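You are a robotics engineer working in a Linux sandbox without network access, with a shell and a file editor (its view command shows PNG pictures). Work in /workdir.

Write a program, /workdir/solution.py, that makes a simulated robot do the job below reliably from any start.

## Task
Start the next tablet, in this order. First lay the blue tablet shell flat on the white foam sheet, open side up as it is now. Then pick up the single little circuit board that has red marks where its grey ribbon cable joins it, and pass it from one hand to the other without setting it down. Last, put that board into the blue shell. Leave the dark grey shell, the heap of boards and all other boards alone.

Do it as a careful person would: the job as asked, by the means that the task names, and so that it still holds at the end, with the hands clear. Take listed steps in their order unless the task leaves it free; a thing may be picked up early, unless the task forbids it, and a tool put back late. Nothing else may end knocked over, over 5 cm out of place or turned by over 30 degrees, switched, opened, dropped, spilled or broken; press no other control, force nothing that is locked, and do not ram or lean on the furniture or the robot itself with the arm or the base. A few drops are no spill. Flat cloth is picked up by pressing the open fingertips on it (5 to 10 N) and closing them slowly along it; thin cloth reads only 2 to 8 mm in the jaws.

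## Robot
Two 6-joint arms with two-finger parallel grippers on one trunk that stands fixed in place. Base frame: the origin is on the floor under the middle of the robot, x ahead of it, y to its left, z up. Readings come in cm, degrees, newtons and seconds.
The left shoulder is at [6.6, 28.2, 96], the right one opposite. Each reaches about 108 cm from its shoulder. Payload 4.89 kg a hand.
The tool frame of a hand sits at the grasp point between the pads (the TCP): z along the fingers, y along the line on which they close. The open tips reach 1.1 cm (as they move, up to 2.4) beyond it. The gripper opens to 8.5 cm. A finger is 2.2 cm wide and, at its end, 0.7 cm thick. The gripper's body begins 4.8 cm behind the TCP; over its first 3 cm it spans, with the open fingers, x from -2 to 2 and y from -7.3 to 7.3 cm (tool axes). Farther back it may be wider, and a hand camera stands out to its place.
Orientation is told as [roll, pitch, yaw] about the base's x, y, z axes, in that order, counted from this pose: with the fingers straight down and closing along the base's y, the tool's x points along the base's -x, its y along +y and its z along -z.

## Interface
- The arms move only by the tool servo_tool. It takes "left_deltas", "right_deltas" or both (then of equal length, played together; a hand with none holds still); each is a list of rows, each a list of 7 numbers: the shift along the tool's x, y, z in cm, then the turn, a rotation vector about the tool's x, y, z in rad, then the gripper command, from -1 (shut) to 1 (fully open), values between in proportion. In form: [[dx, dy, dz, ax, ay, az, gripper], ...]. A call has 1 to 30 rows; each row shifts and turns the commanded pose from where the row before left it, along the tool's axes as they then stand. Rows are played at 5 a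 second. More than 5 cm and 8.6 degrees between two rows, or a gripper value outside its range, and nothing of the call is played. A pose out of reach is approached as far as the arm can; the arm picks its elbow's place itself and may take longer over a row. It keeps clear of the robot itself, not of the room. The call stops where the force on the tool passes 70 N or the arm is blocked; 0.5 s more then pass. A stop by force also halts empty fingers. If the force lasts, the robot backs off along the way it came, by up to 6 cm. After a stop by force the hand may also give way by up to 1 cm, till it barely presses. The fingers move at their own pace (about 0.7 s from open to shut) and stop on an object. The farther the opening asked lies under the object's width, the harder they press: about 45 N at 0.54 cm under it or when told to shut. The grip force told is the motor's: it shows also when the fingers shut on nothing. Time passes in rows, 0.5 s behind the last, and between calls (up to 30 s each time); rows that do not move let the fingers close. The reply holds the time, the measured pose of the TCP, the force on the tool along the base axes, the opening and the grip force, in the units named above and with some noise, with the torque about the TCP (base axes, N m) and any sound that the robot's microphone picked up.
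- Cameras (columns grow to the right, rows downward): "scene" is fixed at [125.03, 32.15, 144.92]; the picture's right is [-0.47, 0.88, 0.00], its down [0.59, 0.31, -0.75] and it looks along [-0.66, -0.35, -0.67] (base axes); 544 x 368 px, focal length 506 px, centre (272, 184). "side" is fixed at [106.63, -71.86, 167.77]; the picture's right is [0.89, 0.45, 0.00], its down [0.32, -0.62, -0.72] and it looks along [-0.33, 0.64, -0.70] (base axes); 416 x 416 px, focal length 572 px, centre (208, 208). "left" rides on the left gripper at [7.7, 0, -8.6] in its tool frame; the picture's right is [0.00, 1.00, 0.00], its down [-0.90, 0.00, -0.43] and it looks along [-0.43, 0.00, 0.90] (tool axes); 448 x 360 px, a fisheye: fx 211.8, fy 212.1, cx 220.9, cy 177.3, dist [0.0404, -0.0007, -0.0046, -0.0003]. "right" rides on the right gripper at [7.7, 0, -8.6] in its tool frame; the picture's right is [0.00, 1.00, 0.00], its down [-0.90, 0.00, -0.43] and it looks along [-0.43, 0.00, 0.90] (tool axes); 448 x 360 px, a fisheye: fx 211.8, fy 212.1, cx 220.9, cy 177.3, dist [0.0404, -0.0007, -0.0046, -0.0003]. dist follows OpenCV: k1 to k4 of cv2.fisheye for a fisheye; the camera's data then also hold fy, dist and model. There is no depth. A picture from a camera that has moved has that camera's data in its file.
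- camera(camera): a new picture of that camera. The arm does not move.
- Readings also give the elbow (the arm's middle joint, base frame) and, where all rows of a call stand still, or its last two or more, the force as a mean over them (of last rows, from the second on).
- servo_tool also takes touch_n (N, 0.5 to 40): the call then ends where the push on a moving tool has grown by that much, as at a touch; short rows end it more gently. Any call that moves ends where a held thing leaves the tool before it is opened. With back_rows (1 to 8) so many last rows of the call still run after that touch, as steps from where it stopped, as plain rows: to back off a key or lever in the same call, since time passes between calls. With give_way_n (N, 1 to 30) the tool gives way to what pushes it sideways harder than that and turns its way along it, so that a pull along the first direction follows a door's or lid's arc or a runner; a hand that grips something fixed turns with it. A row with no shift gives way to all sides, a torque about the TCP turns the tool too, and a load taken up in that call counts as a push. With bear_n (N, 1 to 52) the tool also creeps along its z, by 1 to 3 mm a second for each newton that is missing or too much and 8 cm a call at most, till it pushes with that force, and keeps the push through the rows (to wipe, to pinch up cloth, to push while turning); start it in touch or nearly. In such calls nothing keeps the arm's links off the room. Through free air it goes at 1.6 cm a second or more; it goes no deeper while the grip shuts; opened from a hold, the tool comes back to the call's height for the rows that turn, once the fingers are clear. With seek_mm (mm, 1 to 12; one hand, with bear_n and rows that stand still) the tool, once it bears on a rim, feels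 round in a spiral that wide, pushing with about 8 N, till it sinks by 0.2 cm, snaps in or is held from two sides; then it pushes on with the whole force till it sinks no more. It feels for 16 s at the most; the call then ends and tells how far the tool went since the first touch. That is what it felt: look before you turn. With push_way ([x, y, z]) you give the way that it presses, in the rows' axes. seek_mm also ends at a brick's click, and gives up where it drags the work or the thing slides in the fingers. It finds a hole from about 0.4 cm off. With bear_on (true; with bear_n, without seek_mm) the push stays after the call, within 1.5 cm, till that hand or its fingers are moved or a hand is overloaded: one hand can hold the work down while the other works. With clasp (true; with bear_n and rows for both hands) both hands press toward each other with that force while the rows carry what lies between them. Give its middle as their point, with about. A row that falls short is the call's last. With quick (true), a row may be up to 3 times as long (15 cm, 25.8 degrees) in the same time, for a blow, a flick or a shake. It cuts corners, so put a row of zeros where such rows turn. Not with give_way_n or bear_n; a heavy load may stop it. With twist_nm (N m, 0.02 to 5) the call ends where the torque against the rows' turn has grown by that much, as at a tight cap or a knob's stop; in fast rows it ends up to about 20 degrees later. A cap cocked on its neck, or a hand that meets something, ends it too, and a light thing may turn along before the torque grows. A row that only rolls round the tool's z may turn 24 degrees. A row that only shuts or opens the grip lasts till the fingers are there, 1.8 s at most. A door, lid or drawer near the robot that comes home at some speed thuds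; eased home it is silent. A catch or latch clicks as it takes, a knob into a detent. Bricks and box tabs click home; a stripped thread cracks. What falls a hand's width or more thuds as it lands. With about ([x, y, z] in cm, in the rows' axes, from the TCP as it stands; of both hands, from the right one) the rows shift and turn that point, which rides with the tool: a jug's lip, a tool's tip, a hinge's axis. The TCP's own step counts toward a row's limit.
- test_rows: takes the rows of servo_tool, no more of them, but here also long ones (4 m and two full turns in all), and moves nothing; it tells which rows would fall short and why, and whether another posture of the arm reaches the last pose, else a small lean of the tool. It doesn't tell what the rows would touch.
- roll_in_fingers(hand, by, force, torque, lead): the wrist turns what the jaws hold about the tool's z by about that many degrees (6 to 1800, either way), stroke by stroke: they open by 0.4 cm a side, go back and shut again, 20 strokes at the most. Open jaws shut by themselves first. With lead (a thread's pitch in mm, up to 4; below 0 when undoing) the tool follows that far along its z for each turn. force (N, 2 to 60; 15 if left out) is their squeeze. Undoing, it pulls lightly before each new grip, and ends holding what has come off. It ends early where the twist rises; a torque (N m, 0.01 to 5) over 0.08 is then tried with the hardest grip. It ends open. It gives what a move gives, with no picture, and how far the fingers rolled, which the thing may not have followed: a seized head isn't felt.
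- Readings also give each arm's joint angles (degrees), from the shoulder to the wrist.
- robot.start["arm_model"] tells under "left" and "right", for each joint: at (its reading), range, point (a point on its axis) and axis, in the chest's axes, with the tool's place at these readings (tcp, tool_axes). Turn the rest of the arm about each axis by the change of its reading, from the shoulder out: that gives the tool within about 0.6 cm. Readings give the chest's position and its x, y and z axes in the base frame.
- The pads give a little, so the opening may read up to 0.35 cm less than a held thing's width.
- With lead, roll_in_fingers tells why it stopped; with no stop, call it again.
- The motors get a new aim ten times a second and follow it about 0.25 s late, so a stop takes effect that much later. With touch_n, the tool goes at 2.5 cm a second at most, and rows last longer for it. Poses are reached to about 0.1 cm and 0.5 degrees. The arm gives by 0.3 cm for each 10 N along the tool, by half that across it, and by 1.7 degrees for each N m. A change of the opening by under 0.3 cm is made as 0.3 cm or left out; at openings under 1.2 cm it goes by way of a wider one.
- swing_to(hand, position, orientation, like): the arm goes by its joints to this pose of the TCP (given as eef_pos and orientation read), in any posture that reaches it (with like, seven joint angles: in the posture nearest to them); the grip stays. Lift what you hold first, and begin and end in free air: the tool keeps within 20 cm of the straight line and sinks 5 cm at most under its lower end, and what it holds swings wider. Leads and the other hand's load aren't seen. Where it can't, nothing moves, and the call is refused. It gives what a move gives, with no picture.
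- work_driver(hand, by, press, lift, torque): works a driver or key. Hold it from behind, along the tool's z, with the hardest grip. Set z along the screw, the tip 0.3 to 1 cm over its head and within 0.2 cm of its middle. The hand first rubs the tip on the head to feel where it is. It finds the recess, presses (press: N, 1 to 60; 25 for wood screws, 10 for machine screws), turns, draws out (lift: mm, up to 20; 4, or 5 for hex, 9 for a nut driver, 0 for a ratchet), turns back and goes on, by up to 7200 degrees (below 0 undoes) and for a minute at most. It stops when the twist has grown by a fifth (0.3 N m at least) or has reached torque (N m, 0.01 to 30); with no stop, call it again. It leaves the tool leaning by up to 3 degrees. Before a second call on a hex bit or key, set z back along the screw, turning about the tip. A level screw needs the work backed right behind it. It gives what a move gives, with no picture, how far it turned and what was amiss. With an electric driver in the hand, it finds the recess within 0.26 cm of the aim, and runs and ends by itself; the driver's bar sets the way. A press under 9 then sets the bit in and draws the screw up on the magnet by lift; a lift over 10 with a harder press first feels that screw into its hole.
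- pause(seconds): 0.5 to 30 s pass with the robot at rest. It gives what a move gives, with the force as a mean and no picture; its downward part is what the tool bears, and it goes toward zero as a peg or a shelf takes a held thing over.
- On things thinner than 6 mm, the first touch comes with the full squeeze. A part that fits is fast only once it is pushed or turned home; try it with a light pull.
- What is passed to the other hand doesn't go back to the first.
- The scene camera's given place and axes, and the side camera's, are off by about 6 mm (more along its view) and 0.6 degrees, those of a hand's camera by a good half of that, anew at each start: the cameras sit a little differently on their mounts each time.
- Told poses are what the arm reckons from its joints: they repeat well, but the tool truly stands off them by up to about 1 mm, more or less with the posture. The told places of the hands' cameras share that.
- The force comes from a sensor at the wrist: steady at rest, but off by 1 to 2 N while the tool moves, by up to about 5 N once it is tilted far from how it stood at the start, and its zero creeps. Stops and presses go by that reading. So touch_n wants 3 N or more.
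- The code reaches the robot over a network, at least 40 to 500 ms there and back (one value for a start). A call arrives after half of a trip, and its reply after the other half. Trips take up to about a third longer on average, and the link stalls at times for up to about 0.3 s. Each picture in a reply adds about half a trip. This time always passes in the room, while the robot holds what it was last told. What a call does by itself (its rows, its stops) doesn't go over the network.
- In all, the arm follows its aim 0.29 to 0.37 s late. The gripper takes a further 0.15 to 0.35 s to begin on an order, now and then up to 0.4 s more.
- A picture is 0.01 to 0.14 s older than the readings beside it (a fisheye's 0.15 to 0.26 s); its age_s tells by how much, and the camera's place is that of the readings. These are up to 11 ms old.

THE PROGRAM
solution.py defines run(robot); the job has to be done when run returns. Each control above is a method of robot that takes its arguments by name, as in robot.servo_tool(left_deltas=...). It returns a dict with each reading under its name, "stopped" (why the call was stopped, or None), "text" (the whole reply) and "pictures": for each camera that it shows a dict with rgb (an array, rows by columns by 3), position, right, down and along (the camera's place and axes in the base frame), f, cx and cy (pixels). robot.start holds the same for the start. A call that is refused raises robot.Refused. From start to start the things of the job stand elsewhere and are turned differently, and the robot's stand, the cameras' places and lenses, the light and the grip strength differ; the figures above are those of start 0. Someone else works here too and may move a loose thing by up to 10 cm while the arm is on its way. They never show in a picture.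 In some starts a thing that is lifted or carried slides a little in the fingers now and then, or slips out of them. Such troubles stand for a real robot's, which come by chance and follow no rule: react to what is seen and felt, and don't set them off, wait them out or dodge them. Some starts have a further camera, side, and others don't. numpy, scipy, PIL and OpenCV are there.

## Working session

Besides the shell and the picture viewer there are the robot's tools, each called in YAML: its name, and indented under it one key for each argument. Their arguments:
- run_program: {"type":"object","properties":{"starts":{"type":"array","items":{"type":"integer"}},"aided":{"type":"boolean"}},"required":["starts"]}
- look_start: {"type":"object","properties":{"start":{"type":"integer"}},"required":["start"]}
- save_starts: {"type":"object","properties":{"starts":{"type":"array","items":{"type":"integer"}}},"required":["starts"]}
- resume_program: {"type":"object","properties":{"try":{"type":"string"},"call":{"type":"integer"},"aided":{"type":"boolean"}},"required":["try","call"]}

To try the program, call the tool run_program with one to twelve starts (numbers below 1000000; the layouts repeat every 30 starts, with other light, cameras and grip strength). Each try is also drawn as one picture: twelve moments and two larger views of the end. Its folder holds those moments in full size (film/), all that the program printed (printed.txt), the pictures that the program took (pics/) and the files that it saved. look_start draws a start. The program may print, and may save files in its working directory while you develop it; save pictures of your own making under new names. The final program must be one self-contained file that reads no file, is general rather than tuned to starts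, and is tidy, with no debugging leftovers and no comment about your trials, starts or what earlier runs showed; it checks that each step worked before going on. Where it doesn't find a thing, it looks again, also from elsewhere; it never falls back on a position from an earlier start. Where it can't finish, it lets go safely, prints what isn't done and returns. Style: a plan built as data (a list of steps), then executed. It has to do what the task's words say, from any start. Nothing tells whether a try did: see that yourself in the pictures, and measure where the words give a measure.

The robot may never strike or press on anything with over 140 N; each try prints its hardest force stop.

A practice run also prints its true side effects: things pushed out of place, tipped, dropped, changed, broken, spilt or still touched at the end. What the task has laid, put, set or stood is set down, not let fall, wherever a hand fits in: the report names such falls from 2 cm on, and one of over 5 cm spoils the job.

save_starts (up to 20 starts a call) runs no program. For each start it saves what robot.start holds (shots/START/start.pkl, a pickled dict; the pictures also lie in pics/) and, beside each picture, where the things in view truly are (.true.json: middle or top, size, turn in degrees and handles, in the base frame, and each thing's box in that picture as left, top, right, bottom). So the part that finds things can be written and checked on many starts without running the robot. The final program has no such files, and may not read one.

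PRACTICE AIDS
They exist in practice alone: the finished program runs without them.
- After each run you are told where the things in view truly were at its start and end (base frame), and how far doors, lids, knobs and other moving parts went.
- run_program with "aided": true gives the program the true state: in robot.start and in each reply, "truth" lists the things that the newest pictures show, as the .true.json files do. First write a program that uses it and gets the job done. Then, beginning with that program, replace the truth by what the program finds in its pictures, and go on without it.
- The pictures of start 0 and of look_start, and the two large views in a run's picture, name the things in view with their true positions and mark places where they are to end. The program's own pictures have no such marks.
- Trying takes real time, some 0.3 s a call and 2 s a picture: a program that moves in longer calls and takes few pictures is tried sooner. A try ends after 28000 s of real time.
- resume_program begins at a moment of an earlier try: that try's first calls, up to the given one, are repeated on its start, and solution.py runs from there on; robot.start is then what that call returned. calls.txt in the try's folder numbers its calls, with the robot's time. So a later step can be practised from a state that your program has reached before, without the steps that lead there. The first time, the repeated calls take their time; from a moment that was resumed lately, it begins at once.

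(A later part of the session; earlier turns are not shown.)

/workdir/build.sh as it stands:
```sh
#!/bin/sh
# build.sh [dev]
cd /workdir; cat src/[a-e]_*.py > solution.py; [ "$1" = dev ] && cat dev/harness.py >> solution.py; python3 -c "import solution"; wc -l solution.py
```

```bash
cd /workdir && cat src/a_geometry.py src/b_vision.py
```

```text
"""Start the next tablet: shell onto the foam, board from hand to hand, board into the shell.

Lengths are in cm, angles in degrees, poses are 4x4 matrices in the base frame.
"""
from collections import namedtuple
from operator import attrgetter

import cv2
import numpy as np
from scipy import ndimage, sparse
from scipy.sparse.csgraph import dijkstra
from scipy.spatial.transform import Rotation

# ---------------------------------------------------------------- geometry

BENCH_Z = 76.0
DOWN = np.diag([-1.0, 1.0, -1.0, 1.0])


class Setback(Exception):
    """A step did not come out as it should."""


def pose(x=0.0, y=0.0, z=0.0, yaw=0.0, pitch=0.0, roll=0.0):
    """A pose, or an array of poses if the arguments are arrays."""
    values = np.stack(np.broadcast_arrays(x, y, z, roll, pitch, yaw), -1).astype(float)
    flat = values.reshape(-1, 6)
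    result = np.tile(np.eye(4), (len(flat), 1, 1))
    result[:, :3, :3] = Rotation.from_euler("xyz", flat[:, 3:], degrees=True).as_matrix()
    result[:, :3, 3] = flat[:, :3]
    return result.reshape(values.shape[:-1] + (4, 4))


def place_of(frame):
    return frame[..., :3, 3]


def yaw_of(frame):
    return np.degrees(np.arctan2(frame[..., 1, 0], frame[..., 0, 0]))


def roll_of(frame):
    return np.degrees(np.arctan2(frame[..., 2, 1], frame[..., 2, 2]))


def tilt_of(frame):
    return np.degrees(np.arccos(np.clip(frame[..., 2, 2], -1, 1)))


def wrap(angle, period=360):
    return (angle + period / 2) % period - period / 2


def between(first, second):
    """The second pose as seen from the first."""
    return np.linalg.inv(first) @ second


def apply(frame, points):
    """Points (n x 3) given in a frame, or in each of many frames, in base coordinates."""
    return np.asarray(points, float) @ np.swapaxes(frame[..., :3, :3], -1, -2) + frame[..., None, :3, 3]


def difference(first, second):
    """Distance and angle from one pose to another."""
    step = between(first, second)
    return np.linalg.norm(place_of(step)), np.degrees(Rotation.from_matrix(step[:3, :3]).magnitude())


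def blend(first, second, share):
    step = between(first, second)
    part = pose(*(share * place_of(step)))
    part[:3, :3] = Rotation.from_rotvec(share * Rotation.from_matrix(step[:3, :3]).as_rotvec()).as_matrix()
    return first @ part


def raised(frame, height):
    return pose(z=height) @ frame


def box_distance(points, low, high):
    """Distance of points from a box along the axes; negative inside."""
    excess = np.maximum(np.asarray(low) - points, points - np.asarray(high))
    return np.linalg.norm(np.maximum(excess, 0), axis=-1) + np.minimum(excess.max(-1), 0)


# ---------------------------------------------------------------- the arms' reach and room

SIDE = {"left": 1, "right": -1}
ARM_BASE = np.array([6.0, 42.0, 96.0])
WRIST_TO_TCP, WRIST_LINK, WRIST_OFFSET = 24.2, 10.0, 13.4
MAX_SPAN, MAX_SPIN = 80.5, 172.0
HAND_CAMERA = np.array([7.7, 0.0, -8.6])
HAND_BALLS = np.array([[7.7, 0, -8.6, 2.2], [-4.8, 0, -9.0, 2.6], [0, 4.5, -6.0, 2.4], [0, -4.5, -6.0, 2.4],
                       [0, 0, -10.0, 4.2], [0, 0, -17.0, 4.5]])
JOINT_RADIUS = 5.5
Posture = namedtuple("Posture", "span heading spin joints")


def tip_reach(opening):
    """How far the fingertips stand beyond the TCP; they swing on an arc as they close."""
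    link = 5.715
    return 2.4 - link + np.sqrt(link ** 2 - (opening / 2 - 0.6) ** 2)


def fingers_on(x, y, z, yaw, lean, opening):
    """The tool pose whose lowest fingertip corners flank a point.

    The fingers close across the direction yaw, the camera sits against it, and so does a positive lean.
    """
    corner = pose(1.1 * np.sign(lean), 0, tip_reach(opening))
    return pose(x, y, z, yaw, -lean) @ DOWN @ np.linalg.inv(corner)


def both_ways(x, y, z, yaw, lean, opening):
    """The same place of the fingers with the camera on either side."""
    return [fingers_on(x, y, z, yaw + 180, -lean, opening), fingers_on(x, y, z, yaw, lean, opening)]


def posture(hand, tool):
    """The arm's stretch, heading, last joint and wrist joints' places for tool poses."""
    side = SIDE[hand]
    base = ARM_BASE * [1, side, 1]
    wrist = place_of(tool) - WRIST_TO_TCP * tool[..., :3, 2]
    x, y = wrist[..., 0] - base[0], wrist[..., 1] - base[1]
    heading = np.arctan2(y, x) + side * np.arcsin(np.minimum(WRIST_OFFSET / np.hypot(x, y), 1))
    across = np.stack([-np.sin(heading), np.cos(heading), np.zeros_like(heading)], -1)
    link = np.cross(tool[..., :3, 2], across)
    link /= np.linalg.norm(link, axis=-1, keepdims=True)
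    inner = wrist - WRIST_LINK * link
    outer = inner + side * WRIST_OFFSET * across
    spin = np.arctan2(-(link * tool[..., :3, 1]).sum(-1), -(link * tool[..., :3, 0]).sum(-1))
    return Posture(np.linalg.norm(outer - base, axis=-1), np.degrees(heading), np.degrees(spin),
                   np.stack([wrist, inner, outer], -2))


def leeway(hand, tool, obstacles=()):
    """The least of the arm's reserves in reach, wrist turn and room; negative if a pose is unfit."""
    arm = posture(hand, tool)
    centres = np.concatenate([apply(tool, HAND_BALLS[:, :3]), arm.joints], -2)
    radii = np.append(HAND_BALLS[:, 3], [JOINT_RADIUS] * 3)
    reserves = [MAX_SPAN - arm.span, (MAX_SPIN - np.abs(arm.spin)) / 5,
                (centres[..., 2] - radii).min(-1) - BENCH_Z - 2.5]
    reserves += [(box_distance(centres, low, high) - radii).min(-1) for low, high in obstacles]
    return np.min(reserves, axis=0)


def sweep(hand, start, end, count):
    """Poses on a straight way from start to end, turning the way that the wrist's range allows."""
    def split(tool):
        axis = np.cross([0, 0, -1], tool[:3, 2])
        lean = axis / np.sinc(np.arccos(np.clip(-tool[2, 2], -1, 1)) / np.pi)
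        yaw = yaw_of(Rotation.from_rotvec(-lean).as_matrix() @ (tool @ DOWN)[:3, :3])
        arm = posture(hand, tool)
        unwound = arm.heading + arm.spin
        return np.concatenate([place_of(tool), [unwound + wrap(yaw - unwound)], lean])

    values = np.linspace(split(start), split(end), count + 1)[1:]
    poses = pose(*values[:, :4].T) @ DOWN
    poses[:, :3, :3] = Rotation.from_rotvec(values[:, 4:]).as_matrix() @ poses[:, :3, :3]
    return poses


# ---------------------------------------------------------------- what the things look like

def blueness(rgb):
    return np.clip(np.log((rgb[..., 2] + 8) / (rgb[..., 1] + 8)), -0.2, 0.7)


def greenness(rgb):
    return np.log((rgb[..., 1] + 8) / (rgb[..., 0] + 8))


def yellowness(rgb):
    return np.clip(np.log((rgb[..., 1] + 8) / (rgb[..., 2] + 8)), 0, 0.6)


def whiteness(rgb):
    return np.log(rgb.min(-1) + 30)


def brightness(rgb):
    return np.log(rgb.mean(-1) + 30)


def redness(rgb):
    return np.log((rgb[..., 0] + 8) / (rgb[..., 1:].max(-1) + 8))


def grid(low, high, step):
    """Points of the plane z = 0, indexed [x, y]."""
    x, y = np.meshgrid(*(np.arange(a, b + step / 2, step) for a, b in zip(low, high)), indexing="ij")
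    return np.stack([x, y, np.zeros_like(x)], -1)


def patch(points, x, y):
    return box_distance(points[..., :2], (x[0], y[0]), (x[1], y[1])) <= 0


def disc(points, centre, radius):
    return np.linalg.norm(points[..., :2] - centre, axis=-1) <= radius


FOAM_HALF, FOAM_SKEW = np.array([14.25, 9.35]), np.array([[1.0, 0.025], [0.112, 1.0]])
SHELL_HALF = np.array([7.3, 11.8])
SPONGE_HALF = np.array([4.5, 3.0])
BOARD_HALF = np.array([1.3, 2.2])
BOARD_CORNERS = np.array([(x, y, 0) for x in (-1, 1) for y in (-1, 1)]) * [*BOARD_HALF, 0]
RIBBON_TIP = 14.5
# The outer part of the ribbon as it sags from a board in the air, in the board's frame.
SAGGING_RIBBON = pose(BOARD_HALF[0], 0, -0.1, pitch=24.5) @ pose(6.6, pitch=8.5) @ pose(2.0)


def foam_distance(points):
    """Distance from the slightly skew outline of the foam, in its own frame; negative inside."""
    return box_distance(points[..., :2] @ FOAM_SKEW, -FOAM_HALF, FOAM_HALF)


def draw_foam(points):
    """A white sheet, long along x."""
    edge = foam_distance(points)
    return edge < 0, edge < 1.5


def draw_foam_border(points):
    """What still shows of the sheet when the shell lies on it."""
    edge = foam_distance(points)
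    return edge < 0, np.abs(edge) < 1.0


def draw_shell(points, grey_value=0.35):
    """Blue, long along y, with a grey plate in the middle and a grey end toward -y."""
    edge = box_distance(points[..., :2], 0.8 - SHELL_HALF, SHELL_HALF - 0.8) - 0.8
    grey = (patch(points, (-6.1, 3.35), (-7.1, 6.55)) | patch(points, (-6.6, 2.1), (-11.4, -7.4))
            | patch(points, (2.1, 7.0), (-11.4, -8.7)) | patch(points, (2.1, 3.35), (-7.9, -7.4)))
    return np.where(grey, grey_value, edge < 0), edge < 1.5


def draw_shell_blue(points):
    """The blue parts alone, for when anything may lie behind the shell."""
    return draw_shell(points, 0)


def draw_sponge(points):
    """The grass-green pad under the board, long along x."""
    edge = box_distance(points[..., :2], -SPONGE_HALF, SPONGE_HALF)
    return edge < 0, edge < 2.5


def draw_board(points):
    """A dark board with bright parts, long along y; its ribbon leaves toward +x."""
    parts = [((-1.22, 0.1), (-2.12, -1.48)), ((0.28, 1.15), (-2.12, -1.58)), ((-1.27, -0.62), (-0.4, 0.4)),
             ((-0.15, 0.55), (-0.75, 0.72)), ((-1.22, -0.24), (1.5, 2.12)), ((0.52, 1.15), (1.55, 2.12))]
    rings = [(-0.85, 1.15), (-0.85, -1.15), (0.08, 1.83)]
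    ribbon = patch(points, (1.3, 4.0), (-0.4, 0.4))
    bright = np.any([patch(points, *part) for part in parts] + [disc(points, ring, 0.28) for ring in rings], 0)
    values = bright + 0.5 * patch(points, (0.85, 1.1), (-0.6, 0.6)) + 0.9 * ribbon
    weights = np.where(patch(points, (-1.3, 1.3), (-2.2, 2.2)), 1, 0.3 * patch(points, (-1.8, 4.0), (-2.7, 2.7)))
    return values, weights


def draw_board_face(points):
    """The board alone, for when anything may lie behind it."""
    return draw_board(points)[0], patch(points, (-1.3, 1.3), (-2.2, 2.2))


def draw_marks(points):
    """The red line across the board where its ribbon joins it."""
    line = np.interp(points[..., 1], (-1.5, -0.9, 0.3, 1.6), (0.3, 0.8, 0.62, 1.0))
    return (np.abs(points[..., 0] - line) < 0.15) & (np.abs(points[..., 1]) < 1.5), patch(points, (-1.2, 1.2), (-2, 2))


def draw_ribbon(points):
    """A stretch of the light ribbon, along x."""
    return np.abs(points[..., 1]) < 0.4, patch(points, (-2.5, 2.5), (-1.3, 1.3))


class Pattern:
    """The look of a flat thing in one picture feature, on a grid in the thing's own frame.

    With any_ground, whatever shows less of the feature than the pattern's blank parts counts as blank.
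    """

    def __init__(self, draw, feature, radius, step, contrast, any_ground=False):
        self.feature, self.step, self.contrast, self.any_ground = feature, step, contrast, any_ground
        self.points = grid((-radius, -radius), (radius, radius), step)
        fine = [draw(self.points + shift) for shift in grid((-step / 3,) * 2, (step / 3,) * 2, step / 3).reshape(-1, 3)]
        self.values, self.weights = np.mean(np.array(fine, np.float32), 0)


FOAM = Pattern(draw_foam, whiteness, 20.0, 0.25, 0.25)
FOAM_BORDER = Pattern(draw_foam_border, whiteness, 20.0, 0.25, 0.25)
SHELL = Pattern(draw_shell, blueness, 15.5, 0.25, 0.06)
SHELL_BLUE = Pattern(draw_shell_blue, blueness, 15.5, 0.25, 0.06, any_ground=True)
SPONGE = Pattern(draw_sponge, yellowness, 8.5, 0.25, 0.08)
BOARD = Pattern(draw_board, brightness, 5.0, 0.1, 0.1)
BOARD_FACE = Pattern(draw_board_face, brightness, 2.5, 0.1, 0.1)
MARKS = Pattern(draw_marks, redness, 2.5, 0.1, 0.03)
RIBBON = Pattern(draw_ribbon, whiteness, 2.5, 0.1, 0.2)
FOAM_Z, SHELL_Z, SPONGE_Z = BENCH_Z + 0.05, BENCH_Z + 0.35, BENCH_Z + 3.2
BOARD_THICKNESS = 0.3
BOARD_ON_SPONGE_Z = SPONGE_Z + BOARD_THICKNESS


# ---------------------------------------------------------------- finding them in pictures

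class View:
    """A picture. One from a hand's camera also knows the fingers and the mount's error in tool axes."""

    def __init__(self, picture, tool=None, opening=None, mount=None):
        self.lens, self.tool, self.opening, self.mount = picture, tool, opening, mount
        self.rgb = np.asarray(picture["rgb"], np.float32)
        self.axes = np.column_stack([picture[name] for name in ("right", "down", "along")])
        self.features = {}

    def origin(self):
        return np.asarray(self.lens["position"]) + (0 if self.tool is None else self.tool[:3, :3] @ self.mount)

    def pixels(self, points):
        x, y, z = ((points - self.origin()) @ self.axes).T
        lens = self.lens
        if lens.get("model") == "fisheye":
            radius = np.hypot(x, y) + 1e-9
            angle = np.arctan2(radius, z)
            scale = angle * np.polyval([*lens["dist"][::-1], 1], angle ** 2) / radius
        else:
            scale = 1 / np.maximum(z, 1e-3)
        return np.array([lens["cy"] + lens.get("fy", lens["f"]) * y * scale, lens["cx"] + lens["f"] * x * scale])

    def sample(self, feature, points):
        if feature not in self.features:
            self.features[feature] = feature(self.rgb)
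        return ndimage.map_coordinates(self.features[feature], self.pixels(points), order=1, mode="nearest")

    def faces(self, frame):
        """Whether a flat thing in this pose, or in each of many, shows the camera its upper side."""
        sight = self.origin() - place_of(frame)
        return (sight * frame[..., :3, 2]).sum(-1) > 0.25 * np.linalg.norm(sight, axis=-1)

    def sees(self, points):
        """Which points lie in the picture and not behind the camera's own gripper."""
        rows, columns = self.pixels(points)
        height, width = self.rgb.shape[:2]
        seen = (rows > 1) & (rows < height - 2) & (columns > 1) & (columns < width - 2)
        if self.tool is None:
            return seen
        seen &= np.hypot(rows - self.lens["cy"], columns - self.lens["cx"]) < 0.51 * width
        eye = HAND_CAMERA + self.mount
        rays = apply(np.linalg.inv(self.tool), points) - eye
        rays[:, 1] = np.abs(rays[:, 1] + eye[1])
        eye[1] = 0
        inner, tip = self.opening / 2, tip_reach(self.opening)
        for low, high in [((-1.4, inner - 0.1, -6), (1.4, inner + 1.3, tip + 0.3)),
                          ((-2.0, inner - 0.1, -9), (2.0, inner + 3.6, tip - 4.0)),
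                          ((-2.2, min(inner, 2.0) - 0.1, -12), (2.2, 8, tip - 6.8)),
                          ((-3.5, -1, -12), (3.5, 4.5, -6.2))]:
            shares = np.sort([(low - eye) / (rays + 1e-9), (high - eye) / (rays + 1e-9)], 0)
            seen &= shares[0].max(-1) > np.minimum(shares[1].min(-1), 1)
        return seen


def top_views(views, feature, points):
    """A feature of each view laid out on a grid of points; NaN where the view does not show them."""
    flat = points.reshape(-1, 3)
    layers = [np.where(view.sees(flat), view.sample(feature, flat), np.nan) for view in views]
    return np.ma.masked_invalid(np.reshape(layers, (len(views),) + points.shape[:2]))


def search(pattern, views, low, high, z, count=1, coarse=2):
    """The poses in a level rectangle where the views, taken together, look most like the pattern."""
    step = coarse * pattern.step
    border = len(pattern.values) // 2 * pattern.step
    points = grid(np.subtract(low, border), np.add(high, border), step) + [0, 0, z]
    merged = np.ma.median(top_views(views, pattern.feature, points), 0)
    if not merged.count():
        return []
    image = ndimage.gaussian_filter(merged.filled(np.ma.median(merged)), 0.6).astype(np.float32)
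    yaws = np.arange(0, 360, 6)
    smooth = ndimage.gaussian_filter(pattern.values, 0.7 * coarse)
    scores = []
    for yaw in yaws:
        values, weights = (ndimage.rotate(layer, yaw, reshape=False, order=1)[::coarse, ::coarse]
                           for layer in (smooth, pattern.weights))
        weights = weights / weights.sum()
        values = values - (weights * values).sum()
        mean, square, product = (cv2.matchTemplate(a, b, cv2.TM_CCORR) for a, b in
                                 ((image, weights), (image ** 2, weights), (image, weights * values)))
        spread = np.maximum(square - mean ** 2, 0) + pattern.contrast ** 2
        scores.append(product / np.sqrt(spread * (weights * values ** 2).sum()))
    best, turn = np.max(scores, 0), np.argmax(scores, 0)
    peaks = np.argwhere(best == ndimage.maximum_filter(best, int(border / step)))
    peaks = sorted(map(tuple, peaks), key=lambda peak: -best[peak])[:count]
    return [pose(*(np.asarray(low) + step * np.array(peak)), z, yaws[turn[peak]]) for peak in peaks]


Sighting = namedtuple("Sighting", "pose score seen")
score_of = attrgetter("score")
LYING = (3.0, 3.0, 0, 15.0, 0, 0)


def mismatch(pattern, view, frame, weights, blur):
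    """The difference of picture and pattern, both blurred, freed of shading and brought to unit contrast."""
    used = weights > 0
    picture = np.zeros_like(weights)
    picture[used] = view.sample(pattern.feature, apply(frame, pattern.points[used]))
    blank = picture[used & (pattern.values == 0)]
    if pattern.any_ground and blank.size:
        picture = np.maximum(picture, np.percentile(blank, 70))
    cover = cv2.GaussianBlur(weights, (0, 0), blur)[used]
    share = weights[used] / weights.sum()
    ramps = pattern.points[used] + [0, 0, 1]
    layers = []
    for layer, floor in ((picture, pattern.contrast / 3), (pattern.values, 0.02)):
        layer = cv2.GaussianBlur(layer * weights, (0, 0), blur)[used] / cover
        layer = layer - ramps @ np.linalg.solve(ramps.T * share @ ramps, ramps.T @ (share * layer))
        layers.append(layer / np.sqrt(share @ layer ** 2 + floor ** 2))
    return layers[0] - layers[1], share @ (layers[0] * layers[1])


def fit(pattern, views, guess, freedom=LYING, mount=None, blurs=(3.0, 1.5), pivot=np.eye(4)):
    """Move the pattern from a guess till it matches the views best.

    freedom tells how far each of x, y, z, yaw, pitch and roll may be expected to change, at a pivot
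    in the thing's own frame. A camera mount that is given is adjusted along, in place.
    """
    spreads = np.append(freedom, [0 if mount is None else 0.5] * 3)
    free = np.flatnonzero(spreads)
    steps = np.array([0.02] * 3 + [0.3] * 3 + [0.02] * 3)
    state = np.append(np.zeros(6), np.zeros(3) if mount is None else mount)

    def moved(values):
        return guess @ pivot @ pose(*values[:6]) @ np.linalg.inv(pivot)

    def compare(values, shown, blur):
        if mount is not None:
            mount[:] = values[6:]
        results = [mismatch(pattern, view, moved(values), weights, blur) for view, weights in shown]
        return np.concatenate([result[0] for result in results]), [result[1] for result in results]

    for blur in blurs:
        points = apply(moved(state), pattern.points.reshape(-1, 3))
        shown = [(view, pattern.weights * view.sees(points).reshape(pattern.weights.shape)) for view in views]
        shown = [(view, weights) for view, weights in shown if weights.sum() > 0.2 * pattern.weights.sum()]
        if not shown:
            return Sighting(guess, 0.0, 0.0)
        weight = np.concatenate([weights[weights > 0] for _, weights in shown]) / blur ** 2
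        for _ in range(8):
            error = compare(state, shown, blur)[0]
            slopes = np.array([(compare(state + steps * np.eye(9)[i], shown, blur)[0] - error) / steps[i]
                               for i in free])
            trusted = slopes * weight / (1 + (error / 0.7) ** 2)
            prior = 1 / spreads[free] ** 2
            change = np.linalg.solve(trusted @ slopes.T + np.diag(prior), trusted @ error + prior * state[free])
            state[free] -= change
            if np.all(np.abs(change) < steps[free] / 2):
                break
    scores = compare(state, shown, blurs[-1])[1]
    seen = [weights.sum() / pattern.weights.sum() for _, weights in shown]
    return Sighting(moved(state), np.average(scores, weights=seen), max(seen))


def likeness(pattern, views, frames):
    """How well the pattern, in each of many poses, correlates with the views that face it."""
    used = pattern.weights > 0
    used[1::2] = used[:, 1::2] = False
    values = ndimage.gaussian_filter(pattern.values, 1.5)[used]
    values = (values - values.mean()) / values.std() / len(values)
    points = apply(frames, pattern.points[used]).reshape(-1, 3)
    pictures = [view.sample(pattern.feature, points).reshape(len(frames), -1) for view in views]
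    return sum(view.faces(frames) * (picture @ values) / np.hypot(picture.std(1), pattern.contrast)
               for view, picture in zip(views, pictures))


ATTITUDES = pose(0, 0, 0, *np.meshgrid(np.arange(0, 360, 10), (-25, 0, 25), (-62, -45, -25, 0, 25, 45, 62)))
AROUND_MARKS = (ATTITUDES.reshape(-1, 1, 4, 4) @ pose(-0.65, (-0.4, 0, 0.4, 0.8))).reshape(-1, 4, 4)
JOGS = pose(*(np.vstack([np.zeros(6), np.eye(6), -np.eye(6)]) * (0.12, 0.15, 0.2, 4, 6, 6)).T)


def marked_board(views, spot, heights, freedom=(1.0, 1.0, 0, 10.0, 10.0, 10.0)):
    """The board around the reddest place near a spot, however it leans; its marks count in the score."""
    guesses = []
    for z in heights:
        points = grid(spot[:2] - 7, spot[:2] + 7, 0.1) + [0, 0, z]
        red = np.maximum(top_views(views, redness, points).filled(0), 0).mean(0)
        guesses.extend(pose(*points.reshape(-1, 3)[np.argmax(ndimage.gaussian_filter(red ** 3, 12))]) @ AROUND_MARKS)

    def scores(frames):
        return likeness(BOARD_FACE, views, frames) + 0.5 * likeness(MARKS, views, frames)

    guesses = np.array(guesses)
    for count in (200, 100, 100, 50, 50, 20, 20, 20, 10, 3):
        jogged = guesses[np.argsort(-scores(guesses))[:count], None] @ JOGS
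        guesses = jogged[np.arange(count), scores(jogged.reshape(-1, 4, 4)).reshape(count, -1).argmax(1)]
    sightings = []
    for guess in guesses:
        facing = [view for view in views if view.faces(guess)]
        board = fit(BOARD_FACE, facing, guess, freedom)
        marks = fit(MARKS, facing, board.pose, (0.1, 0.1, 0, 0, 0, 0), blurs=(1.5,))
        sightings.append(board._replace(score=min(board.score, marks.score)))
    return max(sightings, key=score_of)
```

```bash
cd /workdir && cp -r src dev/src_bak6 && ./build.sh dev && cat dev/lg dev/rec
```

```text
1448 solution.py
#!/bin/sh
# lg RUN : compact log
grep -v " cam " /workdir/runs/$1/log.txt | sed -E "s/stopped in row ([0-9]+) \((left|right) hand\): the /STOP\1 /; s/force on the to/touch/; s/ +/ /g; s/\{'touch_n': ([0-9]+)\}/t\1/; s/, None//g; s/,//g; s/ F \[[-0-9.]+ [-0-9.]+ ([-0-9.]+)\]/ F\1/" | cut -c1-${2:-190}
#!/bin/sh
# rec RUN : recovery digest
/workdir/dev/lg $1 250 | sed -n '/FORCED/,$p' | grep -A1 --no-group-separator "FORCED\|marked\|GRASP\|!!!" | grep "FORCED\|marked\|GRASP\|!!!\|board(" | sed -E 's/array//g; s/np.float64//g; s/#[0-9]+ right 4 .*board/   board/' | cut -c1-${2:-150}
```

run_program:
  starts: [34,35,36,37,38,39]
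  aided: true

```text
start 34: the program ran to its end; ended at 185 s after 87 calls; force stops 0; side effects: none; picture: runs/032_start34/film.png
truly, at the start (base frame, cm): tablet shell middle [63.4, 4.8, 76.4], turned 165.0 degrees; foam sheet middle [92.1, -13.3, 76.0], its own corners [[76.8, -3.6, 76.1], [78.9, -22.3, 76.1], [107.4, -23.0, 75.8], [105.3, -4.2, 75.8]], 100% lying open; returned board middle [67.0, -16.0, 79.4], turned 90.0 degrees; sponge middle [67.0, -16.0, 77.6]; earth cord middle [65.8, -24.7, 76.2]; ribbon cable middle [67.0, -11.4, 79.2], turned to 2.0 degrees (shut 0.0, open 120.0); screw shaker middle [64.0, 28.5, 77.5], turned -70.0 degrees; strap snap middle [75.2, -23.2, 77.0], turned 134.0 degrees; emergency stop middle [88.1, 36.5, 84.6], slid to 0.0 (shut 0.0, open 0.6); wrist strap middle [77.8, -25.9, 77.1], its own corners [[75.4, -23.7, 76.1], [75.7, -23.4, 76.1], [75.7, -23.4, 78.2], [75.5, -23.7, 78.2]], 17% lying open; ribbon cable middle [67.0, -4.9, 78.5], turned to 8.3 degrees (shut 0.0, open 120.0); steel bracket middle [69.9, -52.4, 96.6], turned -115.0 degrees; ribbon cable middle [75.4, -38.8, 77.5], turned to -8.6 degrees (shut 0.0, open 120.0); belt stop button middle [87.5, 44.7, 82.2], slid to -0.0 (shut 0.0, open 0.4); charging board middle [80.1, -35.6, 76.3], turned -135.0 degrees; charging board middle [81.8, -36.2, 77.7], turned -137.0 degrees
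truly, at the end (base frame, cm): tablet shell middle [92.2, -13.2, 76.5], turned 91.0 degrees; foam sheet middle [92.1, -13.3, 76.0], its own corners [[76.8, -3.6, 76.1], [78.9, -22.4, 76.1], [107.4, -22.9, 75.8], [105.3, -4.2, 75.8]], 100% lying open; returned board middle [87.7, -14.4, 76.5], turned 17.0 degrees; screw shaker middle [64.0, 28.5, 77.5], turned -70.0 degrees; earth cord middle [65.8, -24.7, 76.2]; sponge middle [67.0, -16.3, 77.6]; tweezer leg middle [66.5, -57.4, 96.9], turned to -0.0 degrees (shut 0.0, open 3.0); tweezers middle [66.8, -57.4, 96.9], turned -56.0 degrees; strap snap middle [75.2, -23.2, 77.0], turned 134.0 degrees; wrist strap middle [77.8, -25.9, 77.1], its own corners [[75.4, -23.7, 76.1], [75.7, -23.4, 76.1], [75.7, -23.4, 78.2], [75.5, -23.7, 78.2]], 17% lying open; ribbon cable middle [75.4, -38.8, 77.5], turned to -8.6 degrees (shut 0.0, open 120.0); ribbon cable middle [72.4, -42.6, 76.7], turned to -0.7 degrees (shut 0.0, open 120.0); ribbon cable middle [73.6, -40.8, 76.1], turned to -0.9 degrees (shut 0.0, open 120.0); ribbon cable middle [72.2, -43.6, 76.1], turned to -0.4 degrees (shut 0.0, open 120.0); ribbon cable middle [74.1, -42.9, 76.8], turned to -3.1 degrees (shut 0.0, open 120.0); ribbon cable middle [73.7, -43.8, 76.8], turned to -2.8 degrees (shut 0.0, open 120.0)
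truly, parts that move: ribbon cable turns from 0 (shut) to 120 (open) degrees: 2 at the start, 2 to 2 on the way, 2 at the end; emergency stop slides from 0 (shut) to 6 (open) mm: 0 at the start, 0 to 0 on the way, 0 at the end; ribbon cable turns from 0 (shut) to 120 (open) degrees: 8.3 at the start, 8.3 to 8.7 on the way, 8.7 at the end; ribbon cable turns from 0 (shut) to 120 (open) degrees: -8.6 at the start, -8.6 to -8.6 on the way, -8.6 at the end; belt stop button slides from 0 (shut) to 4 (open) mm: -0 at the start, -0 to -0 on the way, -0 at the end; belt start button slides from 0 (shut) to 4 (open) mm: -0 at the start, -0 to -0 on the way, -0 at the end; belt speed dial turns from 0 (shut) to 90 (open) degrees: 0 at the start, 0 to 0 on the way, 0 at the end; ribbon cable turns from 0 (shut) to 120 (open) degrees: 2 at the start, 2 to 2 on the way, 2 at the end
Done: the shell lies on the foam, and the board, passed from hand to hand, lies in the shell.

start 35: the program ran to its end; ended at 191 s after 86 calls; force stops 0; side effects: none; picture: runs/032_start35/film.png
truly, at the start (base frame, cm): tablet shell middle [69.4, 19.2, 76.4], turned 82.0 degrees; foam sheet middle [97.1, -3.3, 76.0], its own corners [[81.8, 6.4, 76.1], [83.9, -12.3, 76.1], [112.4, -13.0, 75.8], [110.3, 5.8, 75.8]], 100% lying open; returned board middle [72.0, -6.0, 79.4], turned 90.0 degrees; screw shaker middle [69.0, 38.5, 77.5], turned -70.0 degrees; ribbon cable middle [72.0, -1.4, 79.2], turned to 2.0 degrees (shut 0.0, open 120.0); sponge middle [72.0, -6.0, 77.6]; earth cord middle [70.8, -14.7, 76.2]; emergency stop middle [93.1, 46.5, 84.6], slid to 0.0 (shut 0.0, open 0.6); ribbon cable middle [72.0, 5.1, 78.5], turned to 8.3 degrees (shut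 0.0, open 120.0); strap snap middle [80.2, -13.2, 77.0], turned 134.0 degrees; belt stop button middle [92.5, 54.7, 82.2], slid to -0.0 (shut 0.0, open 0.4); steel bracket middle [74.9, -42.4, 96.6], turned -115.0 degrees; wrist strap middle [82.8, -15.9, 77.1], its own corners [[80.4, -13.7, 76.1], [80.7, -13.4, 76.1], [80.7, -13.4, 78.2], [80.5, -13.7, 78.2]], 17% lying open; belt start button middle [92.5, 59.7, 82.2], slid to -0.0 (shut 0.0, open 0.4); ribbon cable middle [80.4, -28.8, 77.5], turned to -8.6 degrees (shut 0.0, open 120.0); tweezer leg middle [71.5, -47.4, 96.9], turned to -0.0 degrees (shut 0.0, open 3.0)
truly, at the end (base frame, cm): tablet shell middle [97.1, -3.2, 76.5], turned 91.0 degrees; foam sheet middle [97.1, -3.3, 76.0], its own corners [[81.8, 6.4, 76.1], [83.9, -12.4, 76.1], [112.4, -12.9, 75.8], [110.3, 5.8, 75.8]], 100% lying open; returned board middle [92.5, -4.4, 76.5], turned 16.0 degrees; steel bracket middle [74.9, -42.4, 96.6], turned -115.0 degrees; tweezer leg middle [71.5, -47.4, 96.9], turned to -0.0 degrees (shut 0.0, open 3.0); tweezers middle [71.8, -47.4, 96.9], turned -56.0 degrees; screw shaker middle [69.0, 38.5, 77.5], turned -70.0 degrees; earth cord middle [70.8, -14.7, 76.2]; cover tray middle [74.0, -53.2, 94.4], turned 91.0 degrees; foam tray middle [74.4, -53.6, 90.3], turned -89.0 degrees; ribbon cable middle [77.4, -32.6, 76.7], turned to -0.7 degrees (shut 0.0, open 120.0); sponge middle [72.0, -5.7, 77.6]; ribbon cable middle [77.2, -33.6, 76.1], turned to -0.4 degrees (shut 0.0, open 120.0); ribbon cable middle [78.7, -33.8, 76.8], turned to -2.8 degrees (shut 0.0, open 120.0); ribbon cable middle [78.6, -30.8, 76.1], turned to -0.9 degrees (shut 0.0, open 120.0); ribbon cable middle [79.1, -32.9, 76.8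], turned to -3.1 degrees (shut 0.0, open 120.0)
truly, parts that move: ribbon cable turns from 0 (shut) to 120 (open) degrees: 2 at the start, 2 to 2 on the way, 2 at the end; emergency stop slides from 0 (shut) to 6 (open) mm: 0 at the start, 0 to 0 on the way, 0 at the end; ribbon cable turns from 0 (shut) to 120 (open) degrees: 8.3 at the start, 8.3 to 8.7 on the way, 8.7 at the end; belt stop button slides from 0 (shut) to 4 (open) mm: -0 at the start, -0 to -0 on the way, -0 at the end; belt start button slides from 0 (shut) to 4 (open) mm: -0 at the start, -0 to -0 on the way, -0 at the end; ribbon cable turns from 0 (shut) to 120 (open) degrees: -8.6 at the start, -8.6 to -8.6 on the way, -8.6 at the end; tweezer leg turns from 0 (shut) to 3 (open) degrees: -0 at the start, -0 to -0 on the way, -0 at the end; ribbon cable turns from 0 (shut) to 120 (open) degrees: -0.7 at the start, -0.7 to -0.7 on the way, -0.7 at the end
Done: the shell lies on the foam, and the board, passed from hand to hand, lies in the shell.

start 36: the program ran to its end; ended at 195 s after 86 calls; force stops 0; side effects: none; picture: runs/032_start36/film.png
truly, at the start (base frame, cm): tablet shell middle [86.9, 14.4, 76.4], turned -92.0 degrees; foam sheet middle [102.1, -8.3, 76.0], its own corners [[86.8, 1.4, 76.1], [88.9, -17.3, 76.1], [117.4, -18.0, 75.8], [115.3, 0.8, 75.8]], 100% lying open; returned board middle [77.0, -11.0, 79.4], turned 90.0 degrees; screw shaker middle [74.0, 33.5, 77.5], turned -70.0 degrees; earth cord middle [75.8, -19.7, 76.2]; sponge middle [77.0, -11.0, 77.6]; ribbon cable middle [77.0, -6.4, 79.2], turned to 2.0 degrees (shut 0.0, open 120.0); ribbon cable middle [77.0, 0.1, 78.5], turned to 8.3 degrees (shut 0.0, open 120.0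); tweezer leg middle [76.5, -52.4, 96.9], turned to -0.0 degrees (shut 0.0, open 3.0); strap snap middle [85.2, -18.2, 77.0], turned 134.0 degrees; tweezers middle [76.8, -52.4, 96.9], turned -56.0 degrees; emergency stop middle [98.1, 41.5, 84.6], slid to 0.0 (shut 0.0, open 0.6); wrist strap middle [87.8, -20.9, 77.1], its own corners [[85.4, -18.7, 76.1], [85.7, -18.4, 76.1], [85.7, -18.4, 78.2], [85.5, -18.7, 78.2]], 17% lying open; ribbon cable middle [85.4, -33.8, 77.5], turned to -8.6 degrees (shut 0.0, open 120.0); ribbon cable middle [82.4, -37.6, 76.7], turned to -0.7 degrees (shut 0.0, open 120.0); ribbon cable middle [83.6, -35.8, 76.1], turned to -0.9 degrees (shut 0.0, open 120.0)
truly, at the end (base frame, cm): tablet shell middle [101.9, -8.1, 76.5], turned -90.0 degrees; foam sheet middle [102.1, -8.3, 76.0], its own corners [[86.8, 1.4, 76.1], [88.9, -17.3, 76.1], [117.4, -18.0, 75.8], [115.3, 0.8, 75.8]], 100% lying open; returned board middle [96.0, -9.3, 76.5], turned 22.0 degrees; screw shaker middle [74.0, 33.5, 77.5], turned -70.0 degrees; tweezers middle [76.8, -52.4, 96.9], turned -56.0 degrees; earth cord middle [75.8, -19.7, 76.2]; sponge middle [77.0, -10.7, 77.6]; cover tray middle [79.0, -58.2, 94.4], turned 91.0 degrees
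truly, parts that move: ribbon cable turns from 0 (shut) to 120 (open) degrees: 2 at the start, 2 to 2 on the way, 2 at the end; ribbon cable turns from 0 (shut) to 120 (open) degrees: 8.3 at the start, 8.3 to 8.7 on the way, 8.7 at the end; tweezer leg turns from 0 (shut) to 3 (open) degrees: -0 at the start, -0 to -0 on the way, -0 at the end; emergency stop slides from 0 (shut) to 6 (open) mm: 0 at the start, 0 to 0 on the way, 0 at the end; ribbon cable turns from 0 (shut) to 120 (open) degrees: -8.6 at the start, -8.6 to -8.6 on the way, -8.6 at the end; ribbon cable turns from 0 (shut) to 120 (open) degrees: -0.7 at the start, -0.7 to -0.7 on the way, -0.7 at the end; ribbon cable turns from 0 (shut) to 120 (open) degrees: -0.9 at the start, -0.9 to -0.9 on the way, -0.9 at the end; belt stop button slides from 0 (shut) to 4 (open) mm: -0 at the start, -0 to -0 on the way, -0 at the end
Done: the shell lies on the foam, and the board, passed from hand to hand, lies in the shell.

start 37: the program ran to its end; ended at 196 s after 85 calls; force stops 0; side effects: none; picture: runs/032_start37/film.png
truly, at the start (base frame, cm): tablet shell middle [88.8, 9.4, 76.4], turned 104.0 degrees; foam sheet middle [102.1, -13.3, 76.0], its own corners [[86.8, -3.6, 76.1], [88.9, -22.3, 76.1], [117.4, -23.0, 75.8], [115.3, -4.2, 75.8]], 100% lying open; returned board middle [77.0, -16.0, 79.4], turned 90.0 degrees; earth cord middle [75.8, -24.7, 76.2]; sponge middle [77.0, -16.0, 77.6]; tweezer leg middle [76.5, -57.4, 96.9], turned to -0.0 degrees (shut 0.0, open 3.0); tweezers middle [76.8, -57.4, 96.9], turned -56.0 degrees; ribbon cable middle [77.0, -11.4, 79.2], turned to 2.0 degrees (shut 0.0, open 120.0); ribbon cable middle [82.4, -42.6,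 76.7], turned to -0.7 degrees (shut 0.0, open 120.0); ribbon cable middle [85.4, -38.8, 77.5], turned to -8.6 degrees (shut 0.0, open 120.0); strap snap middle [85.2, -23.2, 77.0], turned 134.0 degrees; ribbon cable middle [83.6, -40.8, 76.1], turned to -0.9 degrees (shut 0.0, open 120.0); ribbon cable middle [82.2, -43.6, 76.1], turned to -0.4 degrees (shut 0.0, open 120.0); screw shaker middle [74.0, 28.5, 77.5], turned -70.0 degrees; ribbon cable middle [84.1, -42.9, 76.8], turned to -3.1 degrees (shut 0.0, open 120.0); ribbon cable middle [83.7, -43.8, 76.8], turned to -2.8 degrees (shut 0.0, open 120.0)
truly, at the end (base frame, cm): tablet shell middle [102.2, -13.3, 76.5], turned 90.0 degrees; foam sheet middle [102.1, -13.3, 76.0], its own corners [[86.8, -3.6, 76.1], [88.9, -22.3, 76.1], [117.4, -23.0, 75.8], [115.3, -4.2, 75.8]], 100% lying open; returned board middle [94.8, -16.0, 76.6], turned 31.0 degrees; screw shaker middle [74.0, 28.5, 77.5], turned -70.0 degrees; earth cord middle [75.8, -24.7, 76.2]; sponge middle [77.0, -15.7, 77.6]; tweezers middle [76.8, -57.4, 96.9], turned -56.0 degrees
truly, parts that move: tweezer leg turns from 0 (shut) to 3 (open) degrees: -0 at the start, -0 to -0 on the way, -0 at the end; ribbon cable turns from 0 (shut) to 120 (open) degrees: 2 at the start, 2 to 2.4 on the way, 2.4 at the end; ribbon cable turns from 0 (shut) to 120 (open) degrees: -0.7 at the start, -0.7 to -0.7 on the way, -0.7 at the end; ribbon cable turns from 0 (shut) to 120 (open) degrees: -8.6 at the start, -8.6 to -8.6 on the way, -8.6 at the end; ribbon cable turns from 0 (shut) to 120 (open) degrees: -0.9 at the start, -0.9 to -0.9 on the way, -0.9 at the end; ribbon cable turns from 0 (shut) to 120 (open) degrees: -0.4 at the start, -0.4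 to -0.4 on the way, -0.4 at the end; ribbon cable turns from 0 (shut) to 120 (open) degrees: -3.1 at the start, -3.1 to -3.1 on the way, -3.1 at the end; ribbon cable turns from 0 (shut) to 120 (open) degrees: -2.8 at the start, -2.8 to -2.8 on the way, -2.8 at the end
Done: the shell lies on the foam, and the board, passed from hand to hand, lies in the shell.

start 38: the program ran to its end; ended at 185 s after 86 calls; force stops 0; side effects: none; picture: runs/032_start38/film.png
truly, at the start (base frame, cm): tablet shell middle [85.9, 13.3, 76.4], turned 66.0 degrees; foam sheet middle [97.1, -8.3, 76.0], its own corners [[81.8, 1.4, 76.1], [83.9, -17.3, 76.1], [112.4, -17.9, 75.8], [110.3, 0.8, 75.8]], 100% lying open; returned board middle [72.0, -11.0, 79.4], turned 90.0 degrees; screw shaker middle [69.0, 33.5, 77.5], turned -70.0 degrees; ribbon cable middle [72.0, -6.4, 79.2], turned to 2.0 degrees (shut 0.0, open 120.0); sponge middle [72.0, -11.0, 77.6]; earth cord middle [70.8, -19.7, 76.2]; ribbon cable middle [72.0, 0.1, 78.5], turned to 8.3 degrees (shut 0.0, open 120.0); tweezer leg middle [71.5, -52.4, 96.9], turned to -0.0 degrees (shut 0.0, open 3.0); strap snap middle [80.2, -18.1, 77.0], turned 134.0 degrees; tweezers middle [71.8, -52.3, 96.9], turned -56.0 degrees; wrist strap middle [82.8, -20.9, 77.1], its own corners [[80.5, -18.6, 76.1], [80.7, -18.4, 76.1], [80.7, -18.4, 78.2], [80.5, -18.7, 78.2]], 17% lying open; ribbon cable middle [80.4, -33.8, 77.5], turned to -8.6 degrees (shut 0.0, open 120.0); ribbon cable middle [77.4, -37.6, 76.7], turned to -0.7 degrees (shut 0.0, open 120.0)
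truly, at the end (base frame, cm): tablet shell middle [97.2, -8.6, 76.5], turned 89.0 degrees; foam sheet middle [97.1, -8.3, 76.0], its own corners [[81.8, 1.4, 76.1], [83.9, -17.3, 76.1], [112.4, -17.9, 75.8], [110.3, 0.8, 75.8]], 100% lying open; returned board middle [92.4, -9.4, 76.5], turned 15.0 degrees; screw shaker middle [69.0, 33.5, 77.5], turned -70.0 degrees; earth cord middle [70.8, -19.7, 76.2]; sponge middle [72.0, -10.9, 77.6]; cover tray middle [74.0, -58.2, 94.4], turned 91.0 degrees; ribbon cable middle [77.4, -37.6, 76.7], turned to -0.7 degrees (shut 0.0, open 120.0); ribbon cable middle [77.2, -38.6, 76.1], turned to -0.4 degrees (shut 0.0, open 120.0); ribbon cable middle [80.4, -33.8, 77.5], turned to -8.6 degrees (shut 0.0, open 120.0); strap snap middle [80.2, -18.1, 77.0], turned 134.0 degrees; ribbon cable middle [78.7, -35.8, 76.1], turned to -0.9 degrees (shut 0.0, open 120.0); ribbon cable middle [79.1, -37.8, 76.8], turned to -3.1 degrees (shut 0.0, open 120.0); ribbon cable middle [78.7, -38.8, 76.8], turned to -2.8 degrees (shut 0.0, open 120.0); ribbon cable middle [80.3, -38.4, 77.0], turned to 0.9 degrees (shut 0.0, open 120.0); ribbon cable middle [80.7, -38.2, 77.3], turned to 0.8 degrees (shut 0.0, open 120.0)
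truly, parts that move: ribbon cable turns from 0 (shut) to 120 (open) degrees: 2 at the start, 2 to 2 on the way, 2 at the end; ribbon cable turns from 0 (shut) to 120 (open) degrees: 8.3 at the start, 8.3 to 8.7 on the way, 8.7 at the end; tweezer leg turns from 0 (shut) to 3 (open) degrees: -0 at the start, -0 to -0 on the way, -0 at the end; ribbon cable turns from 0 (shut) to 120 (open) degrees: -8.6 at the start, -8.6 to -8.6 on the way, -8.6 at the end; ribbon cable turns from 0 (shut) to 120 (open) degrees: -0.7 at the start, -0.7 to -0.7 on the way, -0.7 at the end; ribbon cable turns from 0 (shut) to 120 (open) degrees: -0.4 at the start, -0.4 to -0.4 on the way, -0.4 at the end; ribbon cable turns from 0 (shut) to 120 (open) degrees: -0.9 at the start, -0.9 to -0.9 on the way, -0.9 at the end; ribbon cable turns from 0 (shut) to 120 (open) degrees: -2.8 at the start, -2.8 to -2.8 on the way, -2.8 at the end
Done: the shell lies on the foam, and the board, passed from hand to hand, lies in the shell.

start 39: the program ran to its end; ended at 210 s after 88 calls; force stops 0; side effects: none; picture: runs/032_start39/film.png
truly, at the start (base frame, cm): tablet shell middle [62.9, 16.6, 76.4], turned -17.0 degrees; foam sheet middle [92.1, -3.3, 76.0], its own corners [[76.8, 6.4, 76.1], [78.9, -12.3, 76.1], [107.4, -13.0, 75.8], [105.3, 5.8, 75.8]], 100% lying open; returned board middle [67.0, -6.0, 79.4], turned 90.0 degrees; steel bracket middle [69.9, -42.4, 96.6], turned -115.0 degrees; earth cord middle [65.8, -14.7, 76.2]; sponge middle [67.0, -6.0, 77.6]; ribbon cable middle [75.4, -28.8, 77.5], turned to -8.6 degrees (shut 0.0, open 120.0); strap snap middle [75.2, -13.2, 77.0], turned 134.0 degrees; tweezer leg middle [66.5, -47.4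, 96.9], turned to -0.0 degrees (shut 0.0, open 3.0); ribbon cable middle [72.4, -32.6, 76.7], turned to -0.7 degrees (shut 0.0, open 120.0); ribbon cable middle [73.6, -30.8, 76.1], turned to -0.9 degrees (shut 0.0, open 120.0); wrist strap middle [77.8, -15.9, 77.1], its own corners [[75.4, -13.7, 76.1], [75.7, -13.4, 76.1], [75.7, -13.4, 78.2], [75.5, -13.7, 78.2]], 17% lying open; ribbon cable middle [74.1, -32.9, 76.8], turned to -3.1 degrees (shut 0.0, open 120.0); ribbon cable middle [72.2, -33.6, 76.1], turned to -0.4 degrees (shut 0.0, open 120.0); tweezers middle [66.8, -47.4, 96.9], turned -56.0 degrees; ribbon cable middle [73.7, -33.8, 76.8], turned to -2.8 degrees (shut 0.0, open 120.0)
truly, at the end (base frame, cm): tablet shell middle [92.0, -3.4, 76.5], turned -90.0 degrees; foam sheet middle [92.1, -3.3, 76.0], its own corners [[76.8, 6.4, 76.1], [78.9, -12.3, 76.1], [107.4, -13.0, 75.8], [105.3, 5.8, 75.8]], 100% lying open; returned board middle [87.8, -4.5, 76.5], turned 14.0 degrees; steel bracket middle [69.9, -42.4, 96.6], turned -115.0 degrees; tweezer leg middle [66.5, -47.4, 96.9], turned to -0.0 degrees (shut 0.0, open 3.0); tweezers middle [66.8, -47.4, 96.9], turned -56.0 degrees; screw shaker middle [64.0, 38.5, 77.5], turned -70.0 degrees; cover tray middle [69.0, -53.2, 94.4], turned 91.0 degrees; earth cord middle [65.8, -14.7, 76.2]; foam tray middle [69.4, -53.6, 90.3], turned -89.0 degrees; ribbon cable middle [72.4, -32.6, 76.7], turned to -0.7 degrees (shut 0.0, open 120.0); ribbon cable middle [72.2, -33.6, 76.1], turned to -0.4 degrees (shut 0.0, open 120.0); ribbon cable middle [75.4, -28.8, 77.5], turned to -8.6 degrees (shut 0.0, open 120.0); ribbon cable middle [73.7, -33.8, 76.8], turned to -2.8 degrees (shut 0.0, open 120.0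); ribbon cable middle [74.1, -32.9, 76.8], turned to -3.1 degrees (shut 0.0, open 120.0); ribbon cable middle [73.6, -30.8, 76.1], turned to -0.9 degrees (shut 0.0, open 120.0)
truly, parts that move: ribbon cable turns from 0 (shut) to 120 (open) degrees: -8.6 at the start, -8.6 to -8.6 on the way, -8.6 at the end; tweezer leg turns from 0 (shut) to 3 (open) degrees: -0 at the start, -0 to -0 on the way, -0 at the end; ribbon cable turns from 0 (shut) to 120 (open) degrees: -0.7 at the start, -0.7 to -0.7 on the way, -0.7 at the end; ribbon cable turns from 0 (shut) to 120 (open) degrees: -0.9 at the start, -0.9 to -0.9 on the way, -0.9 at the end; ribbon cable turns from 0 (shut) to 120 (open) degrees: -3.1 at the start, -3.1 to -3.1 on the way, -3.1 at the end; ribbon cable turns from 0 (shut) to 120 (open) degrees: -0.4 at the start, -0.4 to -0.4 on the way, -0.4 at the end; ribbon cable turns from 0 (shut) to 120 (open) degrees: -2.8 at the start, -2.8 to -2.8 on the way, -2.8 at the end; emergency stop slides from 0 (shut) to 6 (open) mm: 0 at the start, 0 to 0 on the way, 0 at the end
Done: the shell lies on the foam, and the board, passed from hand to hand, lies in the shell.
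```

```bash
cd /workdir && for s in 34 35 36 37 38 39; do echo == $s; grep -E "RIBBON|!!!|LEG" runs/032_start$s/log.txt | cut -c1-170; done; grep -E "touch_n': 8" runs/032_start3[49]/log.txt | cut -c1-200
```

```text
== 34
  64.6   LEG right spot 2 lean 0 [ 63.38   4.61 164.89] [ 92.14 -13.39  90.4 ] edge 55.0 clut 2.5
 125.8   fit RIBBON 1 [68.41 -6.47 80.76 83.82 11.39  0.48] score 0.90 seen 0.88 ERR [  1.31   9.63  -0.14   3.82 -10.6 ] 
== 35
  67.4   LEG right spot 3 lean 12 [69.33 19.17 81.73] [97.23 -3.32 89.74] edge 59.5 clut 4.8
 131.9   fit RIBBON 1 [73.72  3.68 80.84 81.12 10.69  0.43] score 0.91 seen 0.86 ERR [  1.72   9.58  -0.06   2.12 -12.3 ] 
== 36
  70.3   LEG right spot 1 lean 12 [ 86.8   14.11 -90.12] [101.99  -8.08 -90.21] edge 65.0 clut 5.7
 133.8   fit RIBBON 1 [78.22 -1.07 80.71 82.75 11.39  0.44] score 0.96 seen 0.83 ERR [  1.22   9.73  -0.09   2.75 -10.6 ] 
== 37
  72.4   LEG right spot 3 lean 12 [ 88.86   9.49 104.11] [102.2  -13.07  89.91] edge 65.5 clut 4.6
 132.7   fit RIBBON 1 [78.45 -6.03 80.82 82.35 11.17  0.88] score 0.96 seen 0.86 ERR [  1.45   9.77  -0.08   2.35 -10.8 ] 
== 38
  66.6   LEG right spot 3 lean 0 [85.6  13.26 65.98] [97.   -8.16 89.89] edge 60.0 clut 4.8
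 127.6   fit RIBBON 1 [73.1  -1.18 80.87 82.81 10.88  0.75] score 0.95 seen 0.80 ERR [  1.1    9.72  -0.03   3.81 -12.1 ] 
== 39
  72.5   LEG right spot 0 lean 0 [ 62.94  16.77 -16.84] [ 92.26  -3.27 -90.2 ] edge 54.5 clut 1.8
 146.6   fit RIBBON 1 [68.58  3.73 80.89 82.1  10.79  0.64] score 0.95 seen 0.83 ERR [  1.58   9.63  -0.01   4.1  -12.2 ] 
runs/032_start34/log.txt:  73.0 #34 right 12 {'touch_n': 8} [69.93, 1.26, 80.5] [0.4, 0.2, 74.9] F [-0.3, -0.5, 0.2] o 1.95  
runs/032_start34/log.txt:  74.8 #36 right 4 {'touch_n': 8} [69.89, 1.24, 79.07] [-0.2, 0.2, 74.9] F [0.1, -0.4, 0.2] o 1.95  
runs/032_start34/log.txt:  81.7 #39 right 10 {'touch_n': 8} [67.46, 2.45, 79.07] [-0.3, 0.1, 45.1] F [-0.1, -0.1, -0.2] o 0.45  shell([63.7, 8.7, 76.6], 135.0, 2, [76.0, 77.3])
runs/032_start34/log.txt: 117.3 #55 right 10 {'touch_n': 8} [69.13, -16.31, 83.06] [0.0, 0.2, 179.5] F [-0.4, -0.3, 1.0] o 3.92  
runs/032_start34/log.txt: 119.1 #57 right 4 {'touch_n': 8} [69.09, -16.16, 82.1] [-0.1, -0.2, 179.5] F [-0.6, 0.0, 0.2] o 3.92  
runs/032_start34/log.txt: 148.0 #71 left 8 {'touch_n': 8} [86.43, -12.29, 82.07] [-32.8, 44.5, 80.1] F [0.5, 2.1, 0.9] o 4.45  
runs/032_start39/log.txt:  82.0 #34 right 11 {'touch_n': 8} [69.21, 12.75, 80.45] [-0.2, 0.0, 72.9] F [0.6, -0.2, 0.0] o 2.0  
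runs/032_start39/log.txt:  84.4 #36 right 4 {'touch_n': 8} [69.26, 12.82, 79.12] [0.3, 0.1, 72.9] F [0.2, -0.2, 0.3] o 2.0  
runs/032_start39/log.txt:  91.7 #39 right 7 {'touch_n': 8} [66.09, 13.42, 79.06] [0.3, 0.2, 58.0] F [0.4, 0.3, -0.6] o 0.44  shell([61.0, 18.6, 76.6], -32.0, 2, [76.0, 77.2])
runs/032_start39/log.txt: 137.0 #56 right 10 {'touch_n': 8} [69.18, -5.99, 83.07] [0.3, 0.3, 179.2] F [0.2, -0.4, -0.2] o 3.92  
runs/032_start39/log.txt: 139.4 #58 right 4 {'touch_n': 8} [69.23, -5.98, 82.09] [-0.3, 0.0, -179.9] F [-0.2, 0.2, 0.2] o 3.92  
runs/032_start39/log.txt: 168.0 #72 left 8 {'touch_n': 8} [86.59, -1.88, 82.15] [-32.3, 44.4, 78.9] F [-1.6, 0.9, -0.6] o 4.4  
```

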